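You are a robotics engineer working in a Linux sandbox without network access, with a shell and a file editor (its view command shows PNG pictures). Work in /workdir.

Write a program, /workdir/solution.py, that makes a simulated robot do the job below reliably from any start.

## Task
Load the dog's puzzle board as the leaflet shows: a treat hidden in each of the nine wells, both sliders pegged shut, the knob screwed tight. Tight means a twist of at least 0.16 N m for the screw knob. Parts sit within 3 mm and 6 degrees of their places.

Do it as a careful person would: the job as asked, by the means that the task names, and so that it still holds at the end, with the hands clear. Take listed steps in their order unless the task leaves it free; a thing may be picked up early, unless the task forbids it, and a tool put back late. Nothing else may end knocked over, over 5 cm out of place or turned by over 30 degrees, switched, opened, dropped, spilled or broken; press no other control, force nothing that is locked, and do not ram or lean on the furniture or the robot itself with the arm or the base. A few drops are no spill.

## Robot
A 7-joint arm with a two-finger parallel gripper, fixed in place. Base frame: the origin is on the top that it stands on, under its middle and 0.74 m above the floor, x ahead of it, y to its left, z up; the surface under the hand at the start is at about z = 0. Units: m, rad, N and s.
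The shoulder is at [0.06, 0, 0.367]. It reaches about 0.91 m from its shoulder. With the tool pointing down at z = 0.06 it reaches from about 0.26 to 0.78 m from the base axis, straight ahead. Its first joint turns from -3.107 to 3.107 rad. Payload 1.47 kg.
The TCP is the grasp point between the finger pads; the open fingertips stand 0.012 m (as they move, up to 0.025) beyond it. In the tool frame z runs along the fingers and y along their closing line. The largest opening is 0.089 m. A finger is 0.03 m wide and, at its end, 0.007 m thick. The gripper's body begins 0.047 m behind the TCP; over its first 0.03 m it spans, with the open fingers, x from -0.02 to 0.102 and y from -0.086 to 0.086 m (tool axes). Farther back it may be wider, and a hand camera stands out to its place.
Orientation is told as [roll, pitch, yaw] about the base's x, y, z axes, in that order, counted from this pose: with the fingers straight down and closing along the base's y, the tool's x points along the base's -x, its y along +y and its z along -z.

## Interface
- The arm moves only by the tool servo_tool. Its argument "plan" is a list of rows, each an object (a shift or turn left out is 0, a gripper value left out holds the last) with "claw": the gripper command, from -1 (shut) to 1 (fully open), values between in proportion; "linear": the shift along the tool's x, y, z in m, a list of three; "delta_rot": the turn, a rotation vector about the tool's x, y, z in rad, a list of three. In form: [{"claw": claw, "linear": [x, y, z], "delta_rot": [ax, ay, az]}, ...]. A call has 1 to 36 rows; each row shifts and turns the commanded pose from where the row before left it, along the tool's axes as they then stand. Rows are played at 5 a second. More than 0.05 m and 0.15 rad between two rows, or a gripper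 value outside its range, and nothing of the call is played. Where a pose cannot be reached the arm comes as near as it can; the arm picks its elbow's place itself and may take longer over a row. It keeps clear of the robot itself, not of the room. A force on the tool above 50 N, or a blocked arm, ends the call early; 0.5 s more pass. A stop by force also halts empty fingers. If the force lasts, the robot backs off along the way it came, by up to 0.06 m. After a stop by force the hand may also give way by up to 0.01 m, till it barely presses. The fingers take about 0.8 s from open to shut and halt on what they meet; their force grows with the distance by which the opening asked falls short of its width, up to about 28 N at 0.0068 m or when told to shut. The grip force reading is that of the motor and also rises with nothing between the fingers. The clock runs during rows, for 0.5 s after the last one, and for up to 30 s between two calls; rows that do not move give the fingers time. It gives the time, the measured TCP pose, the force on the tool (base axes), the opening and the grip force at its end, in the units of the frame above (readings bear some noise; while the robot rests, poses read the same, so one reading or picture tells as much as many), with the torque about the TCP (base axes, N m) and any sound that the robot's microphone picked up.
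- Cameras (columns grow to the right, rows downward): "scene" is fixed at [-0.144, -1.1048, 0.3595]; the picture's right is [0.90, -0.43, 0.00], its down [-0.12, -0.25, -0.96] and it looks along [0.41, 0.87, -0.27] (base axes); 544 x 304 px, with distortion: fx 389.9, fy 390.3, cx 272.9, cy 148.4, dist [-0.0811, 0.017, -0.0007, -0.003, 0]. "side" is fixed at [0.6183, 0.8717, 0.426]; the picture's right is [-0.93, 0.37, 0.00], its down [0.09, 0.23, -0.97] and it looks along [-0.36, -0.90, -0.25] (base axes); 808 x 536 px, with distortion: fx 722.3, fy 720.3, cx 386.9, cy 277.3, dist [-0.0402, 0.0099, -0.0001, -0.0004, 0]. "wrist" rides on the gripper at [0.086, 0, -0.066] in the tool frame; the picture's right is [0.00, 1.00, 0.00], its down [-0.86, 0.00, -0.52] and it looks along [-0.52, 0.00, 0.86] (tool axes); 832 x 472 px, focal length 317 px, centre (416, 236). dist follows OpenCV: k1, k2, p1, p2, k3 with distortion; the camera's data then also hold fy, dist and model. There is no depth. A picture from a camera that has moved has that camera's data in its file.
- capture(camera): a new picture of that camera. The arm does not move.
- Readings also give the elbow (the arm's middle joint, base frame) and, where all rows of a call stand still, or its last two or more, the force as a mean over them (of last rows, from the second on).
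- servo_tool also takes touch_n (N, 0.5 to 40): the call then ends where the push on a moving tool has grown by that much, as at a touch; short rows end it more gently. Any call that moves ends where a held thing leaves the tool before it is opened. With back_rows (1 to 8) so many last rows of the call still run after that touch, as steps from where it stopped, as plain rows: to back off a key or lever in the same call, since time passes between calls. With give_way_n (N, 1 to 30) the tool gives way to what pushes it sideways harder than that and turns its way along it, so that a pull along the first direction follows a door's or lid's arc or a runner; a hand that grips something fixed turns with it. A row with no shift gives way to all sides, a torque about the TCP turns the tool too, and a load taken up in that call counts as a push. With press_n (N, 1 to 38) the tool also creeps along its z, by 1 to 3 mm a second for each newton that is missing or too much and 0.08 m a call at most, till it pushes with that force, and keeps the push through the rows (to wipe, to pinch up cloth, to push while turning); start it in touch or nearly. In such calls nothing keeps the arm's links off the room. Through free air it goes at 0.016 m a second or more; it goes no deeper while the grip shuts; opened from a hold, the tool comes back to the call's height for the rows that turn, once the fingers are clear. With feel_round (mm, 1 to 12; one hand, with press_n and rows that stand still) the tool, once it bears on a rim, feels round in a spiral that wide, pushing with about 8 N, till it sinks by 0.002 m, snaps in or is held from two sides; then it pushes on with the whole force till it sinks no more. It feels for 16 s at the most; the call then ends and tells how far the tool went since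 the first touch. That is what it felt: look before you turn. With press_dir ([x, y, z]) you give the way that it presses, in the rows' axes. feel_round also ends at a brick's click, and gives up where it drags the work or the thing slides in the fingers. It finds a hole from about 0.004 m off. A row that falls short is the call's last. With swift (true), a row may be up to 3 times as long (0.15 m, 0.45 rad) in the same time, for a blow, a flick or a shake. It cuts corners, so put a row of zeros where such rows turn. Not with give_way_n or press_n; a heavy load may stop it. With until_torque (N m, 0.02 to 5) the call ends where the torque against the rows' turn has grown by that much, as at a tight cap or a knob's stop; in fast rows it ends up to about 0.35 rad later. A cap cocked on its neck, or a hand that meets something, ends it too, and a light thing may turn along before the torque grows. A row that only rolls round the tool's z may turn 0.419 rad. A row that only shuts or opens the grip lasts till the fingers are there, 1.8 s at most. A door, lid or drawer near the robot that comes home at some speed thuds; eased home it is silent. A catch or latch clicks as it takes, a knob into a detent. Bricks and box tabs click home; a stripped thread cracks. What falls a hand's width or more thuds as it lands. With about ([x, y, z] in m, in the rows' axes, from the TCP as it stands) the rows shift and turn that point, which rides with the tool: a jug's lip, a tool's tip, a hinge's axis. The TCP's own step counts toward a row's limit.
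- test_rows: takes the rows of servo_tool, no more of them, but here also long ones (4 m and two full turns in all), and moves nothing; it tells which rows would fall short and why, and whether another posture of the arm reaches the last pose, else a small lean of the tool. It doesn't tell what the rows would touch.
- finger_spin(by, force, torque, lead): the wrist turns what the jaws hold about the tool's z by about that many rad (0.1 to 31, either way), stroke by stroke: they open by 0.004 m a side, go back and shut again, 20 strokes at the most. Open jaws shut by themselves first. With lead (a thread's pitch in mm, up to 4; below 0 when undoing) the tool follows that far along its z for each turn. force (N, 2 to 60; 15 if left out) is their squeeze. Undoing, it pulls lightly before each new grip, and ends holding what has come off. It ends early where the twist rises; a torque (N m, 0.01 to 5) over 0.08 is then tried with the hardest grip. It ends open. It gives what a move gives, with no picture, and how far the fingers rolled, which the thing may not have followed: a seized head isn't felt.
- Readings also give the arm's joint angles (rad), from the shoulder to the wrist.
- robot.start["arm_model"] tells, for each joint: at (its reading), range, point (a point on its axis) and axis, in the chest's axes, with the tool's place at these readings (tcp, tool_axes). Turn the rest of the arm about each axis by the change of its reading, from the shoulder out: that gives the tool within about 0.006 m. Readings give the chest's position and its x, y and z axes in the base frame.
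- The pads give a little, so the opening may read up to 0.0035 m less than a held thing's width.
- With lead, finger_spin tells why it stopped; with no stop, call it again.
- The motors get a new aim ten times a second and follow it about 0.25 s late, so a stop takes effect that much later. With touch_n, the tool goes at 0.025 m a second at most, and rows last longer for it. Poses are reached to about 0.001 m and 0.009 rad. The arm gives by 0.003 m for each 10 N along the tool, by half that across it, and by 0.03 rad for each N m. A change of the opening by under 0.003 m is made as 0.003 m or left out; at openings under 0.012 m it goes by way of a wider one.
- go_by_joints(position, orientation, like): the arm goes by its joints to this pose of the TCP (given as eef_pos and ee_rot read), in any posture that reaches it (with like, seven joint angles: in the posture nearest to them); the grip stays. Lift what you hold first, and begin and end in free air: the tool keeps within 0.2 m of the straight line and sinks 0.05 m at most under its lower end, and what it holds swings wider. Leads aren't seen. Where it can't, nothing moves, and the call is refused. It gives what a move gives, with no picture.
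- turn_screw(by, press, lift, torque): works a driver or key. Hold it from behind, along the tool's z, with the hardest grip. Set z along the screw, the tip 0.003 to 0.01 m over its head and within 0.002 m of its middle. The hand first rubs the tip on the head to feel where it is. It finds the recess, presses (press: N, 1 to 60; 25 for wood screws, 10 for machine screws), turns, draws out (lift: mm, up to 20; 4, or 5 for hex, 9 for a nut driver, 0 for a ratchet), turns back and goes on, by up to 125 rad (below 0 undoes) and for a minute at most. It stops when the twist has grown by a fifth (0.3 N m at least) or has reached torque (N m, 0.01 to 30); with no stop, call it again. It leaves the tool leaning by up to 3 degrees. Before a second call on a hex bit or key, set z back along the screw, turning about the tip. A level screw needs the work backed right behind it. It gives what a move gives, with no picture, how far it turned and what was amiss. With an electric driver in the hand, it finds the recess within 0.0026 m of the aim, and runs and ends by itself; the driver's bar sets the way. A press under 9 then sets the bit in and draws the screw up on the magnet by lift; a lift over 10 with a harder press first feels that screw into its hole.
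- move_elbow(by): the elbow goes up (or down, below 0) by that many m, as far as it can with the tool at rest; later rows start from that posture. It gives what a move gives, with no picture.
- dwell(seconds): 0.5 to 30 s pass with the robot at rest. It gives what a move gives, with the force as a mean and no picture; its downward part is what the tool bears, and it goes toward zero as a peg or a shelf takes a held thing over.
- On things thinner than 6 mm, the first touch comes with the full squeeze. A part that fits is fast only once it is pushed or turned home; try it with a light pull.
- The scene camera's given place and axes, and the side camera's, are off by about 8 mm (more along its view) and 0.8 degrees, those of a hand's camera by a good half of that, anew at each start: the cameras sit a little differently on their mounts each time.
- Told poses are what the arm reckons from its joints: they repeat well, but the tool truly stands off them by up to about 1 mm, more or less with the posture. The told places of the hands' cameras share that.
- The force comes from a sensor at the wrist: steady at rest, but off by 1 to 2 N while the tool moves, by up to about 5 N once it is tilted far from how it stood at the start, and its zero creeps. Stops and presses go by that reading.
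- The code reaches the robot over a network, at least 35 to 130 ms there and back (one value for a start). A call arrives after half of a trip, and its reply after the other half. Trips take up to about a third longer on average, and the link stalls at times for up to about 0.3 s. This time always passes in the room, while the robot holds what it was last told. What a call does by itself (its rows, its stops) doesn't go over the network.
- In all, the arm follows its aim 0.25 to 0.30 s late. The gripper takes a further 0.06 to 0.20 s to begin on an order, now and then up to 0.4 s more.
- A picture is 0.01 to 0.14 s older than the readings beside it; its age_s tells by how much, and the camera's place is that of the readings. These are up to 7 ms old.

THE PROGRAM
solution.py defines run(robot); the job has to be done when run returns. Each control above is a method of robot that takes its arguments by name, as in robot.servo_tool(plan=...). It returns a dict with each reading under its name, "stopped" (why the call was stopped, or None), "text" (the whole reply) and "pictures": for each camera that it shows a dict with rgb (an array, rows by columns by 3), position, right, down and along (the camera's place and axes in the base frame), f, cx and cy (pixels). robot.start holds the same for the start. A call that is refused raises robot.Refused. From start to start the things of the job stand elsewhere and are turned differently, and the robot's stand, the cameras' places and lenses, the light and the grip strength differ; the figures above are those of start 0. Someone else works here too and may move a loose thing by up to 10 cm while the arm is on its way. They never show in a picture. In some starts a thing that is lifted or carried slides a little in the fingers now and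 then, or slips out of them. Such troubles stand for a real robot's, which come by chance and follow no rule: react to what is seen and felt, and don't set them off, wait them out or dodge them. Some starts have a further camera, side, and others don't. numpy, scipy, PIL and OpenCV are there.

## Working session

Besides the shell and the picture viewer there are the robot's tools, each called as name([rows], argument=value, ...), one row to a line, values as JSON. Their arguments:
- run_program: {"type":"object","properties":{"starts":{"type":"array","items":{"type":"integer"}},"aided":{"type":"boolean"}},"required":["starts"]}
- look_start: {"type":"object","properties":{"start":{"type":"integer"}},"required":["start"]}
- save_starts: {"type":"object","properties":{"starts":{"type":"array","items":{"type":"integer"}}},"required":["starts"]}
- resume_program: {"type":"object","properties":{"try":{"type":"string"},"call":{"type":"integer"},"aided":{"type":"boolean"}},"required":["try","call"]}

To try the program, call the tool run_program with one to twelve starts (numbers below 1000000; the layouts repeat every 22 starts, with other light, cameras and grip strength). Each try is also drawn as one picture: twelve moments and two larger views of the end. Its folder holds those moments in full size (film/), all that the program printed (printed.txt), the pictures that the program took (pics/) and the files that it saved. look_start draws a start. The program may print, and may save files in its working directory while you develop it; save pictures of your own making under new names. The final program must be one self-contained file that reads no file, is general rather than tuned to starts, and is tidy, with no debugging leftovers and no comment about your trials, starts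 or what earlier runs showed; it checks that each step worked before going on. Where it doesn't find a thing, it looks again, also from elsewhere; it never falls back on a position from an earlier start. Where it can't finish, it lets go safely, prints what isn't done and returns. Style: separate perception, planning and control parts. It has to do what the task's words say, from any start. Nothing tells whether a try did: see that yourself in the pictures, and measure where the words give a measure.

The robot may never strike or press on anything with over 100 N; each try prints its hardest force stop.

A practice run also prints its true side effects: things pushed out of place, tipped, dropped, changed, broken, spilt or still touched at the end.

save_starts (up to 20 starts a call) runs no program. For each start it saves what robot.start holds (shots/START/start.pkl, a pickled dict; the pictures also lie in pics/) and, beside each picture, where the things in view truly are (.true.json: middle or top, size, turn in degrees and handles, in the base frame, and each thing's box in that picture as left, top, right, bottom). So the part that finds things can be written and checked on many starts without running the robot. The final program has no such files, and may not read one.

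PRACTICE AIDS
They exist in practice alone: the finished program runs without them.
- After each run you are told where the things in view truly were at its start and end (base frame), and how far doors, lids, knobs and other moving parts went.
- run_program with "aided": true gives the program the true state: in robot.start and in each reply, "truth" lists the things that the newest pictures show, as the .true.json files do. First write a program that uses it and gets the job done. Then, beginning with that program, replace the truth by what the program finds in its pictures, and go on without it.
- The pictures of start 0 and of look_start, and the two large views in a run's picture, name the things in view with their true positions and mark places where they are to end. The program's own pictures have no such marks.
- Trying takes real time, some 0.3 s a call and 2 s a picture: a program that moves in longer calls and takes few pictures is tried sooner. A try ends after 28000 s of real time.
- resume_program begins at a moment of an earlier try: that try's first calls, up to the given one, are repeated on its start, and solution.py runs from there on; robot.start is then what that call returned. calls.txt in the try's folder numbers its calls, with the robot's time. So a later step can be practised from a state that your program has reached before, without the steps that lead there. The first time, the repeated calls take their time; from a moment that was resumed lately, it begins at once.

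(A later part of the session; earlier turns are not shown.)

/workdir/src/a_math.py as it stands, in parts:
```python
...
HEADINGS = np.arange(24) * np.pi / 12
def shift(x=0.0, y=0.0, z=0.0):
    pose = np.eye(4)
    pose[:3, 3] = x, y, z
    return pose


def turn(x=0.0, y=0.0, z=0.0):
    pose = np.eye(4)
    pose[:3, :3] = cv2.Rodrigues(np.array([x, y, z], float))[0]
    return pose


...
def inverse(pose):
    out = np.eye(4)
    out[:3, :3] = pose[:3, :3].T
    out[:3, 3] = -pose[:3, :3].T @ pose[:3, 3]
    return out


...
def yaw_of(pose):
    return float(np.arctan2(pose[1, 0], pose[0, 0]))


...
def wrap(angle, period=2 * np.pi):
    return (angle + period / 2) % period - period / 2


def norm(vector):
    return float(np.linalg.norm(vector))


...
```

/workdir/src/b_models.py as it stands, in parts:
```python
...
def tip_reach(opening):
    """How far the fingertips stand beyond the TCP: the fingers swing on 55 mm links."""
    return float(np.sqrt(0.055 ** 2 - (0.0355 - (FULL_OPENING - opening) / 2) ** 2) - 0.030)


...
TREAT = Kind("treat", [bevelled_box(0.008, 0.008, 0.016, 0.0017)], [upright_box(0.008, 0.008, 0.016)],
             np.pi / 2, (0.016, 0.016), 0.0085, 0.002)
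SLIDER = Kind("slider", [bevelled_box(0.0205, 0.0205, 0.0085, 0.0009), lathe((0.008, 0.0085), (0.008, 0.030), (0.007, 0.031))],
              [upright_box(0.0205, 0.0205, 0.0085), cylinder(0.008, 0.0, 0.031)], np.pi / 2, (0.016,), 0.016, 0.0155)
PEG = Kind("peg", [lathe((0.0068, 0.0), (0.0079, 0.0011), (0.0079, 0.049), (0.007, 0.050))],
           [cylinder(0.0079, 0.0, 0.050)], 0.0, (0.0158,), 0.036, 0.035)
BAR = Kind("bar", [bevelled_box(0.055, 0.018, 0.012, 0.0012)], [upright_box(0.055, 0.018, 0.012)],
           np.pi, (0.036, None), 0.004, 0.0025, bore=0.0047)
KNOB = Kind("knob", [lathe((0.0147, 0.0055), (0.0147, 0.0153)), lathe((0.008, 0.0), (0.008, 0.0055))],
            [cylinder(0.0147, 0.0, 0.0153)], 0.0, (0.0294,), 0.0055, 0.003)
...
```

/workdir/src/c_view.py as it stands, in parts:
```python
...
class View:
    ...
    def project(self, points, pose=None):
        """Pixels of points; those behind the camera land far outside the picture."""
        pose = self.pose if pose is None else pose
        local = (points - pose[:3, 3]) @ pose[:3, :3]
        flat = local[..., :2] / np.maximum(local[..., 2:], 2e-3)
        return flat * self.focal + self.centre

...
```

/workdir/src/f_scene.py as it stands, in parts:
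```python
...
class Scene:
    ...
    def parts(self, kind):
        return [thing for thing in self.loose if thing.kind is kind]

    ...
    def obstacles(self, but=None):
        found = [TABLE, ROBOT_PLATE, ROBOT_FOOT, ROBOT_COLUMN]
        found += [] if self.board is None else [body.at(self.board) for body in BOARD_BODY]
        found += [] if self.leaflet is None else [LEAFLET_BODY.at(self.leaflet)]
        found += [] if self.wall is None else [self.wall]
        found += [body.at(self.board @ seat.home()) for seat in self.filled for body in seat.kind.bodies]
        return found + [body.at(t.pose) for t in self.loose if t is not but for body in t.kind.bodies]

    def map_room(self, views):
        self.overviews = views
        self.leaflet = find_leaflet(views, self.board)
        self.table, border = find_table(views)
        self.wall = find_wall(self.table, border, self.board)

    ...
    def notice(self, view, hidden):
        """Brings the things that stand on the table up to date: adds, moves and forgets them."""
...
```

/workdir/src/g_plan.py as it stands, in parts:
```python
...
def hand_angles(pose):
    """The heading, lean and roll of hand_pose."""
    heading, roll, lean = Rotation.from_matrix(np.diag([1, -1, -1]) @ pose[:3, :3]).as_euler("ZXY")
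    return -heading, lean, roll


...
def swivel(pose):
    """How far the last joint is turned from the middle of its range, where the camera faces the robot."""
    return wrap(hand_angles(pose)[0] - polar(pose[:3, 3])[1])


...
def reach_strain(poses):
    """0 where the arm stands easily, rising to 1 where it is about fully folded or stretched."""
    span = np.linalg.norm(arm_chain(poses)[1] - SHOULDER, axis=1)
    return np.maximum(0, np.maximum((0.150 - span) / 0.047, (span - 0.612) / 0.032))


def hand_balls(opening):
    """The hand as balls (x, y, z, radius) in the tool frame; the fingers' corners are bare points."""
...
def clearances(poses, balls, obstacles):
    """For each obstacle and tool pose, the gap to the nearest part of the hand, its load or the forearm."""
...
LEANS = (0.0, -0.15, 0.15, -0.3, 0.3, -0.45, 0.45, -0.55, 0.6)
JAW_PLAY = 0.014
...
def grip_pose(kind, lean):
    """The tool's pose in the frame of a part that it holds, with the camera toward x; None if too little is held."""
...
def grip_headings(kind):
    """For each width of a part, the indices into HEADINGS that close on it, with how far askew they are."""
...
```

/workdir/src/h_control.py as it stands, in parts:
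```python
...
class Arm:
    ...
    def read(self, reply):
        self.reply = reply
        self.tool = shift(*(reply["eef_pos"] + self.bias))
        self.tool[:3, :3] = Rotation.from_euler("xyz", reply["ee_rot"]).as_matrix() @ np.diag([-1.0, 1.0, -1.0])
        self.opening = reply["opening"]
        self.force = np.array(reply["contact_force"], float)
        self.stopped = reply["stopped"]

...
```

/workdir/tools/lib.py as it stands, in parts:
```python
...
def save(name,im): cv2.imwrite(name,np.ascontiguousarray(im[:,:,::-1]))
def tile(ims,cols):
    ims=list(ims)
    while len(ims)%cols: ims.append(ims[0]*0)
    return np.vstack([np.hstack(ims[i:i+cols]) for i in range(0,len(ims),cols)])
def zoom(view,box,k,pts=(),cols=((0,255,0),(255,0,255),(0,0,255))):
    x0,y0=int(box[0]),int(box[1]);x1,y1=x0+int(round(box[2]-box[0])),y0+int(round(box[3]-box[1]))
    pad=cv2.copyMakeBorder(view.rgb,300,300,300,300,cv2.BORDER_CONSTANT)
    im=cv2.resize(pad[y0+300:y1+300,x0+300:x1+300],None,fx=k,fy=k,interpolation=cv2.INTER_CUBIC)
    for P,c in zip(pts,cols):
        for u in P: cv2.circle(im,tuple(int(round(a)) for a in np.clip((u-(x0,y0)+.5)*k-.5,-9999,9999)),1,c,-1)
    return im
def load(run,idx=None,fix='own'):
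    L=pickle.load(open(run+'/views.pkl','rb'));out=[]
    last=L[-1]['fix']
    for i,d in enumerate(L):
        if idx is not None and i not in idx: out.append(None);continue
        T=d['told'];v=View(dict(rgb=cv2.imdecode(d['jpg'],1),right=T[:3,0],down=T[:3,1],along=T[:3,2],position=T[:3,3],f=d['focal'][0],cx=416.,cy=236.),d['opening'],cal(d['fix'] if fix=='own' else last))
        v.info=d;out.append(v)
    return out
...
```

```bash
        bottom = entry @ shift(z=seat.floor + (THREAD_LENGTH if seat.kind is KNOB else 0.0)) @ inverse(load.held)
        arm.settle(entry @ shift(z=seat.rim + 0.003) @ inverse(load.held))
        arm.line(raised(bottom, -0.001), 0.002, touch_n=6)
        for tries_left in (2, 1, 0):
            self.check_load()
            print('  down', (arm.tool - bottom)[:3, 3] * 1e3, arm.stopped and arm.stopped[:70], arm.force)  #DBG
            if arm.tool[2, 3] < bottom[2, 3] + 0.0016:
                return
            if tries_left:
                arm.feel(8, 0.003)
        self.withdraw(f"the {seat.name} didn't go in")

    def slide_shut(self, seat, board):
        """Runs a slider along its channel, just off the floor, to its place under the rails."""
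        arm, along = self.arm, board[:3, 1]
        start, home = arm.tool, board @ seat.home() @ inverse(levelled(self.load.held))
        for lift in (0.0006, 0.0006, 0.0, 0.001, 0.0006, 0.0):
            left = (board @ seat.home() - arm.tool @ self.load.held)[:3, 3] @ along
            print('  slide', round(left * 1e3, 1), arm.force)  #DBG
            if abs(left) < 0.0013:
                return
            begin = raised(arm.tool, start[2, 3] + lift - arm.tool[2, 3])
            arm.follow(straight(begin, shift(*(along * left)) @ begin, 0.004), touch_n=10)
            self.check_load()
        arm.line(start, 0.004)
        self.withdraw("the slider didn't run shut")

    def start_thread(self):
        """Turns the knob under a light press until a light pull shows that its thread has caught."""
        arm = self.arm
        first = arm.tool
        for _ in range(3):
            arm.roll(2.0, 0.14, press_n=4)
            self.check_load()
            seated = arm.tool
            arm.line(raised(seated, 0.004), 0.001, touch_n=4)
            print('  thread', (seated - first)[:3, 3] * 1e3, (arm.tool - seated)[:3, 3] * 1e3, arm.stopped and arm.stopped[:70])  #DBG
            caught = arm.stopped and arm.tool[2, 3] < seated[2, 3] + 0.002
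            if caught:
                opening, self.load = self.load.opening + 0.012, None
                arm.jaws(opening)
            arm.roll(-rotvec(inverse(first) @ arm.tool)[2], 0.14)
            if caught:
                return
            arm.line(raised(first, -0.001), 0.001, touch_n=5)
        self.withdraw("the knob's thread didn't catch")

    def tighten(self):
        """Spins the knob between the open fingers down, and tries the twist that it then bears."""
        arm = self.arm
        for _ in range(8):
            arm.spin(12.0, TWIST_ASKED)
            print('  spun', arm.tool[:3, 3], arm.reply['fingers rolled'], arm.stopped)  #DBG
            if not arm.stopped:
                continue
            arm.jaws(0.0)
            if abs(arm.opening - KNOB.widths[0]) > 0.004:
                break
            start, idle = arm.tool, arm.reply["wrist_torque"][2]
            arm.roll(0.3, 0.015, until_torque=TWIST_ASKED)
            print('  twist', rotvec(inverse(start) @ arm.tool)[2], idle, arm.reply['wrist_torque'], arm.stopped)  #DBG
            if arm.stopped and "torque" in arm.stopped:
                arm.jaws(KNOB.widths[0] + 0.012)
                arm.line(raised(arm.tool, HOVER + 0.005), 0.02)
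                return True
        arm.jaws(KNOB.widths[0] + 0.012)
        arm.line(raised(arm.tool, HOVER + 0.005), 0.02)
        return False


# =============================================================================
# The job
# =============================================================================

ATTEMPTS = 12


class Job(Handler):
    def grips(self, seat, frame):
        """The grips on all loose things for a seat; things and grips that have failed come later."""
        scene, found = self.scene, []
        for thing in scene.parts(seat.kind):
            grips = grips_for(thing, seat, frame, scene.obstacles(thing))
            first = thing.misses % max(len(grips), 1)
            found += (grips[first:] + grips[:first])[:3]
        return sorted(found, key=lambda grip: grip.cost + 2 * grip.thing.misses)

    def fill(self, seat):
        """One attempt to fill a seat, or a step toward that."""
        scene = self.scene
        if self.load and (self.load.misses > 1 or self.load.kind is not seat.kind):
            self.set_down()
        if not self.load:
            if not scene.parts(seat.kind):
                self.search(seat.kind)
            if not self.take(self.grips(seat, scene.board)):
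                place = resting_place(scene.bare_points(0.09), scene.parts(seat.kind)[0].pose[:3, 3])
                if not self.take(self.grips(table_seat(seat.kind), place)):
                    self.stand_off()
                    raise Setback(f"no way to a {seat.kind.name}")
                return self.set_down()
        self.load.misses += 1
        self.put(seat)
        scene.filled.append(seat)
        if seat.kind is KNOB and not self.tighten():
            print('SETBACK not tight')  #DBG
        if not self.confirm(seat):
            scene.filled.remove(seat)
            scene.last_seen[seat.kind] = apply(scene.board, (seat.x, seat.y, 0))
            raise Setback(f"the {seat.name} isn't in its place")

    def inspect(self):
        """Looks the loaded board over and strikes off what isn't in its place. Tells whether all is."""
        scene = self.scene
        doubtful = [seat for seat in scene.filled if seat.kind is not TREAT]
        for swivelled in (0.0, 1.5):
            view, board = self.look_at(apply(scene.board, (0, 0, BOARD_TOP)), 0.24, swivelled)
            doubtful = [seat for seat in doubtful if board is None or not scene.shows_filled(view, board, seat)]
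            if not doubtful:
                break
        for seat in doubtful:
            if not self.confirm(seat):
                scene.filled.remove(seat)
        return len(scene.filled) == len(SEATS)

    def work(self):
        """Takes the steps in the leaflet's order. Tells whether the job is done."""
        attempts = Counter()
        while True:
            seat = next((seat for seat in SEATS if seat not in self.scene.filled), None)
            step = "survey" if self.arm.calibration is None else seat
            attempts[step] += 1
            if attempts[step] > ATTEMPTS:
                return False
            print(getattr(step, 'name', step), getattr(step, 'x', ''))  #DBG
            try:
                if step == "survey":
                    self.survey()
                elif seat:
                    self.fill(seat)
                elif self.inspect():
                    return True
            except (Setback, self.arm.robot.Refused) as setback:
                print(f"Setback: {setback}.")

    def clear_off(self):
        """Lets go of what is held and takes the hand away."""
        for action in (lambda: self.load and self.set_down(), self.stand_off):
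            try:
                action()
            except (Setback, self.arm.robot.Refused) as setback:
                print(f"Setback: {setback}.")


def run(robot):
    job = Job(robot)
    done = job.work()
    job.clear_off()
    missing = [seat.name for seat in SEATS if seat not in job.scene.filled]
    print("Done: the board is loaded." if done else f"Not done: {', '.join(missing) or 'the last check'}.")
E
python3 - <<'E'
def sub(path, a, b, n=1):
    s=open(path).read(); assert a in s,(path,a); open(path,'w').write(s.replace(a,b,n))
sub('/workdir/src/a_math.py','import itertools\n','import itertools\nfrom collections import Counter\n')
sub('/workdir/src/g_plan.py','''def viewpoints(target, distance, obstacles, current, opening=FULL_OPENING, wish=None):''','''def viewpoints(target, distance, balls, obstacles, wish):''')
sub('/workdir/src/g_plan.py','''(wish(pose) if wish else 0.3 * abs(swivel(pose) - swivel(current))))''','''wish(pose))''')
sub('/workdir/src/g_plan.py','pose_cost(np.array(poses), hand_balls(opening), obstacles, 0.02)','pose_cost(np.array(poses), balls, obstacles, 0.02)')
sub('/workdir/src/g_plan.py','''def load_balls(''','''def squared(kind, grip):
    """A grip as it is once the closing jaws have turned the part square to them."""
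    return grip if len(kind.widths) == 1 else turn(z=-wrap(np.arctan2(grip[1, 1], grip[0, 1]), np.pi / 2)) @ grip


def load_balls(''')
sub('/workdir/src/i_job.py','start, home = arm.tool, board @ seat.home() @ inverse(levelled(self.load.held))','start = arm.tool')
E
cat > tools/devtail.py <<'E'


# ---- development only ----
import pickle as _pickle, time as _time, traceback as _tb, os as _os, builtins as _b
np.set_printoptions(suppress=True, linewidth=200, precision=3)
_run = run
_LOG, _JOB, _STATES, _RESUME, _HOOK = [], [], {}, [], []
_look = Arm.look
def _logged_look(self):
    v = _look(self)
    c = self.calibration
    _LOG.append(dict(told=v.told, fix=c and (c.mount, c.gains), opening=self.opening, focal=v.focal, jpg=cv2.imencode('.png', v.rgb)[1], clock=self.reply['clock'], call=self.robot.n, truth=self.robot.truth,
                     board=getattr(_JOB[0].scene, 'board', None) if _JOB else None, state=_state()))
    return v
Arm.look = _logged_look
def _state():
    if not _JOB: return None
    j = _JOB[0]; s = j.scene; c = j.arm.calibration
    return dict(fix=c and (c.mount, c.gains), bias=j.arm.bias, board=s.board, leaflet=s.leaflet, wall=s.wall and s.wall.pose, table=s.table, filled=[SEATS.index(x) for x in s.filled],
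                loose=[(KINDS.index(t.kind), t.pose, t.misses) for t in s.loose], last={KINDS.index(k): p for k, p in s.last_seen.items()},
                load=j.load and (KINDS.index(j.load.kind), j.load.held, j.load.opening), over=[(v.rgb, v.told, v.focal, v.opening) for v in s.overviews])
def _restore(j, d):
    s = j.scene; j.arm.calibration = Calibration(*d['fix']); j.arm.bias = d['bias']; j.arm.read(j.arm.reply)
    s.board, s.leaflet, s.table = d['board'], d['leaflet'], d['table']
    s.wall = None if d['wall'] is None else Prism(d['wall'], 3.0, 0.5, 0.0, 2.0)
    s.filled = [SEATS[i] for i in d['filled']]; s.loose = [Thing(KINDS[k], p, None, m) for k, p, m in d['loose']]
    s.last_seen = {KINDS[k]: p for k, p in d['last'].items()}
    j.load = d['load'] and Load(KINDS[d['load'][0]], *d['load'][1:])
    s.overviews = [View(dict(rgb=r, right=T[:3, 0], down=T[:3, 1], along=T[:3, 2], position=T[:3, 3], f=f[0], cx=416., cy=236.), o, j.arm.calibration) for r, T, f, o in d['over']]
_init = Job.__init__
def _logged_init(self, robot):
    _init(self, robot); _JOB.append(self)
    if robot.start['clock'] > 0:
        here = np.array(robot.start['eef_pos'])
        for r in _RESUME:
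            S = _pickle.load(open(f'/workdir/runs/{r}/states.pkl', 'rb'))
            hit = [d for d in S.values() if abs(d['clock'] - robot.start['clock']) < 0.3 and norm(d['eef'] - here) < 0.002]
            if hit: _restore(self, hit[-1]); break
        else: raise RuntimeError('no state to resume')
Job.__init__ = _logged_init
class _Spy:
    def __init__(s, r):
        s.r = r; s.start = r.start; s.Refused = r.Refused; s.n = 0; s.f = open('trace.txt', 'w'); s.truth = None; s.last = r.start
    def __getattr__(s, name):
        def call(**k):
            if _JOB: _STATES[s.n] = dict(_state(), clock=s.last['clock'], eef=np.array(s.last['eef_pos']))
            for h in _HOOK: h(s, name, k)
            s.n += 1
            try: r = getattr(s.r, name)(**k)
            except s.r.Refused as e:
                s.f.write(f'{s.n} {name} REFUSED {e}\n'); s.f.flush(); raise
            s.truth = r.get('truth')
            if 'eef_pos' in r: s.last = r
            a = {x: (len(y) if x == 'plan' else y) for x, y in k.items() if x != 'press_dir'}
            if 'plan' in k and 'claw' in k['plan'][0]: a['claw'] = round(k['plan'][0]['claw'], 2)
            t = ' | '.join(l for l in r['text'].split('\n') if not l.startswith(('chest', 'elbow', 'joints allow')))
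            s.f.write(f"{s.n} {name} {a} -> {'pic %d %s' % (len(_LOG), r.get('opening')) if name == 'capture' else t}\n"); s.f.flush()
            return r
        return call
if _os.path.exists('/workdir/dev.py'): exec(open('/workdir/dev.py').read())
def run(robot):
    spy = _Spy(robot); t0 = _time.time(); c0 = _time.process_time(); shown = []
    lf = open('log.txt', 'w')
    def p(*a):
        line = f'[{spy.n} p{len(_LOG) - 1}] ' + ' '.join(map(str, a))
        lf.write(line + '\n'); lf.flush(); spy.f.write('### ' + line + '\n')
        if str(a[0]).startswith(('SETBACK', 'Setback', 'Not done', 'Done', 'Stopped')):
            shown.append(1)
            if len(shown) < 9 or 'one' in str(a[0])[:8]: _b.print(line[:110])
    globals()['print'] = p
    try: _run(spy)
    except Exception: _b.print(_tb.format_exc()[-900:])
    finally:
        _pickle.dump(_LOG, open('views.pkl', 'wb')); _pickle.dump(_STATES, open('states.pkl', 'wb'))
        _b.print('real', round(_time.time() - t0), 'cpu', round(_time.process_time() - c0))
E
python3 - <<'E'
s=open('/workdir/tools/lib.py').read()
s=s.replace("d['fix'] if fix=='own' else last)","cal(d['fix'] if fix=='own' else last))")
s+='''def cal(f): return None if f is None else Calibration(*f) if isinstance(f,tuple) else Calibration(f,np.ones(3))
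def scene_of(d):
    s=Scene();s.board,s.leaflet,s.table=d['board'],d['leaflet'],d['table']
    s.wall=None if d['wall'] is None else Prism(d['wall'],3.0,0.5,0.0,2.0)
    s.filled=[SEATS[i] for i in d['filled']];s.loose=[Thing(KINDS[k],p,None,m) for k,p,m in d['loose']]
    s.overviews=[View(dict(rgb=r,right=T[:3,0],down=T[:3,1],along=T[:3,2],position=T[:3,3],f=f[0],cx=416.,cy=236.),o,cal(d['fix'])) for r,T,f,o in d['over']]
    return s
'''
open('/workdir/tools/lib.py','w').write(s)
E
: > dev.py; tools/build.sh
cat > /tmp/p.py <<'E'
exec(open('/workdir/tools/lib.py').read())
for run in sorted(glob.glob('runs/008_*')):
    V=load(run,fix='last');sc=Scene();sc.board=V[-1].info['board'];sc.map_room(V[:4])
    for v in V[1:7]: sc.notice(v,v.fingers)
    o=run[9:]+str([len(sc.parts(k)) for k in KINDS]);t0=time.time();pts=sc.bare_points(.09);o+=f' bare {len(pts)} '
    for seat in SEATS:
        G=sorted([g for t in sc.parts(seat.kind) for g in grips_for(t,seat,sc.board,sc.obstacles(t))[:1]],key=lambda g:g.cost)
        tag=''
        if not G and sc.parts(seat.kind):
            pl=resting_place(pts,sc.parts(seat.kind)[0].pose[:3,3]);tag='T'
            G=sorted([g for t in sc.parts(seat.kind) for g in grips_for(t,table_seat(seat.kind),pl,sc.obstacles(t))[:1]],key=lambda g:g.cost)
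        if G:
            g=G[0];sc.loose.remove(g.thing)
            if not tag and best_turn(seat,sc.board,inverse(squared(seat.kind,g.pose)),g.width,sc.obstacles()) is None: tag='!'
            o+=f'{tag}{g.cost:.0f}{"a" if g.back[2]<.999 else ""} '
        else: o+=f'-{seat.kind.name}{[t.pose[:2,3].round(2) for t in sc.parts(seat.kind)]} '
        sc.filled.append(seat)
    print(o,round(time.time()-t0,1))
E
python3 /tmp/p.py
```

```text
1873 solution.py
start12[3, 2, 1, 2, 2, 1, 9] bare 134 2 2 1 2 2 2 2 2 2 1 2 1 1 2 2 1 1 0 0 1  10.2
start17[3, 2, 1, 2, 2, 1, 9] bare 143 2 2 2 1 3 2 1 1 3a 2 2 1 1 3 2 3 3 0 0 0  12.1
start20[3, 2, 1, 2, 1, 1, 9] bare 114 2 2 1 2 2 3 1 1 1 2 2 1 -peg[] 3 2 3 4 0 0 0  12.1
start21[3, 2, 1, 2, 2, 2, 9] bare 139 2 2 1 1 2 1 2 3 -treat[array([0.07, 0.23])] 1 2 1 1 2 1 2 1 0 0 0  9.9
start3[3, 2, 1, 2, 2, 1, 8] bare 117 2 2 2 2 2 2 2 3 -treat[] 2 2 1 1 2 T3 1 2 0 0 1  9.4
start5[3, 2, 1, 2, 2, 1, 9] bare 140 2 2 1 2 2 2 1 1 1 2 2 1 1 2 2 2 4 0 0 0  13.1
start7[3, 2, 1, 2, 2, 1, 9] bare 101 2 2 1 1 1 1 1 1 1 2 2 2 4 -bar[array([ 0.06, -0.16])] T3 1 2 0 0 0  11.6
start9[3, 2, 1, 2, 2, 1, 9] bare 95 2 2 1 2 2 2 2 2 3 2 4 1 2 6 1 1 1 0 0 0  9.4
```

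```bash
cd /workdir; cat > /tmp/t.py <<'E'
exec(open('/workdir/tools/lib.py').read())
for run,kind,at in (('runs/008_start21',TREAT,(.07,.23)),('runs/008_start7',BAR,(.06,-.16))):
    V=load(run,fix='last');sc=Scene();sc.board=V[-1].info['board'];sc.map_room(V[:4])
    for v in V[1:7]: sc.notice(v,v.fingers)
    t=min(sc.parts(kind),key=lambda t:norm(t.pose[:2,3]-at));sc.loose=[x for x in sc.loose if x.kind is not TREAT]
    print(t.pose[:3,3],np.degrees(yaw_of(t.pose)),sc.board[:2,3],np.degrees(yaw_of(sc.board)))
    R=[]
    for lean in LEANS+(-.65,.75,.9):
        tips=grip_pose(kind,lean)
        for w,hs in grip_headings(kind) if tips is not None else ():
            for st,a in hs:
                p=t.pose@turn(z=HEADINGS[st])@tips@shift(z=-tip_reach(w));ob=sc.obstacles(t)
                g=clearances(p[None],hand_balls(w+JAW_PLAY),ob)[:,0];g[0]+=.01
                R.append((g.min(),lean,round(np.degrees(hand_angles(p)[0])),g.argmin(),round(swivel(p),2),round(reach_strain(p[None])[0],2)))
    for r in sorted(R,reverse=True)[:9]: print(np.round(r,3))
    if kind is BAR: save('/tmp/a.png',tile([zoom(v,(0,0,832,472),.8) for v in sorted(V,key=lambda v:norm(v.project(t.pose[:3,3])-(416,200)))[:2]],2))
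E
python3 /tmp/t.py
```

```text
[0.07151219 0.22815753 0.004     ] 58.79768447427293 [0.32705384 0.09693848] -33.93661072796253
[-0.005 -0.3   74.    28.    -0.23   0.   ]
[  -0.005    0.3   -106.      28.       2.92     0.   ]
[  -0.005    0.6   -106.      28.       2.92     0.   ]
[-0.005 -0.55  74.    28.    -0.22   0.   ]
[-0.006 -0.45  74.    28.    -0.22   0.   ]
[  -0.006    0.45  -106.      28.       2.92     0.   ]
[  -0.006    0.6   -121.      28.       2.67     0.   ]
[-0.006 -0.55  59.    28.    -0.47   0.   ]
[  -0.007    0.45  -121.       1.       2.67     0.   ]
[ 0.05939805 -0.15839166 -0.        ] 162.35541554047487 [ 0.34878004 -0.3099079 ] -4.127324518707025
[ -0.031   0.3   -18.      1.      1.31    0.54 ]
[ -0.031  -0.3   -18.      1.      1.23    0.   ]
[ -0.031   0.3   162.      1.     -1.91    0.   ]
[ -0.032   0.15  -18.      1.      1.29    0.61 ]
[ -0.032  -0.15  -18.      1.      1.25    0.37 ]
[ -0.032   0.15  162.      1.     -1.89    0.37 ]
[ -0.032  -0.15  162.      1.     -1.86    0.61 ]
[ -0.032   0.    -18.      1.      1.27    0.56 ]
[ -0.032   0.    162.      1.     -1.87    0.56 ]
```

View /tmp/a.png

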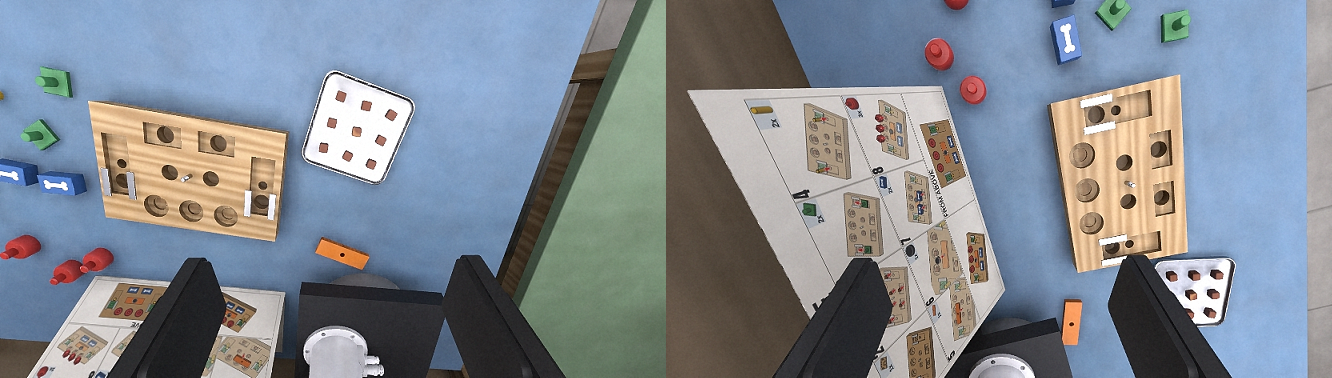

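```bash
cd /workdir; cat > /tmp/t.py <<'E'
exec(open('/workdir/tools/lib.py').read())
for c in ('scene','side','wrist'):
    d=json.load(open(f'shots/21/pics/000_{c}.true.json'));d=d if isinstance(d,list) else list(d.values())[0];print(c,len(d),[t['name'] for t in d][9:])
for run in sorted(glob.glob('runs/008_*')):
    V=load(run,fix='last');sc=Scene();sc.board=V[-1].info['board'];sc.map_room(V[:4])
    for v in V[1:7]: sc.notice(v,v.fingers)
    f=lambda p:(lambda q:(round(q[0,3]*1e3),round(q[1,3]*1e3),round(np.degrees(wrap(yaw_of(q),np.pi)))))(inverse(sc.board)@p)
    print(run[14:],'L',f(sc.leaflet),*[f"{k.name}{sorted(f(t.pose)[:3 if k is BAR else 2] for t in sc.parts(k))}" for k in (BAR,KNOB,PEG,SLIDER)])
E
python3 /tmp/t.py
```

```text
Traceback (most recent call last):
  File "/tmp/t.py", line 3, in <module>
    d=json.load(open(f'shots/21/pics/000_{c}.true.json'));d=d if isinstance(d,list) else list(d.values())[0];print(c,len(d),[t['name'] for t in d][9:])
                                                                                                                     ~~~^^^
TypeError: object of type 'float' has no len()
```

```bash
cd /workdir; python3 -c "
import json
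d=json.load(open('shots/21/pics/000_side.true.json'));print({k:(len(v) if hasattr(v,'__len__') else v) for k,v in d.items()})
for k,v in d.items():
    if isinstance(v,list) and v and isinstance(v[0],dict): print([t['name'] for t in v][9:])
"; sed -i '2,3d' /tmp/t.py; python3 /tmp/t.py
```

```text
{'time_s': 0.0, 'things': 16}
['liver treat', 'cover cup', 'cover cup', 'cover cup', 'bone block', 'bone block', 'slider lid']
12 L (-32, 224, 9) bar[(-283, 112, 8)] knob[(446, 6)] peg[(269, 138), (375, 48)] slider[(256, -3), (276, -88)]
17 L (-22, 236, -11) bar[(-279, 137, 6)] knob[(434, 113)] peg[(337, -192), (454, -11)] slider[(207, -111), (303, -78)]
20 L (180, 186, 9) bar[(-266, 178, 35)] knob[(473, -3)] peg[(397, 33)] slider[(255, -129), (351, -107)]
21 L (45, 186, -4) bar[(-258, 154, 13)] knob[(-265, -30), (281, -187)] peg[(342, -211), (403, -111)] slider[(141, -236), (201, -143)]
3 L (198, 204, 8) bar[(-235, 279, -24)] knob[(469, 49)] peg[(297, -166), (319, -95)] slider[(208, -115), (239, -36)]
5 L (58, 176, -6) bar[(-253, 114, -23)] knob[(438, 26)] peg[(355, -155), (457, -88)] slider[(276, -115), (287, -42)]
7 L (25, 263, 3) bar[(-300, 130, -14)] knob[(428, 130)] peg[(344, -84), (409, -118)] slider[(236, -121), (282, -26)]
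9 L (40, 190, -5) bar[(-257, 201, 20)] knob[(448, 42)] peg[(272, -28), (346, -60)] slider[(202, -50), (283, -146)]
```

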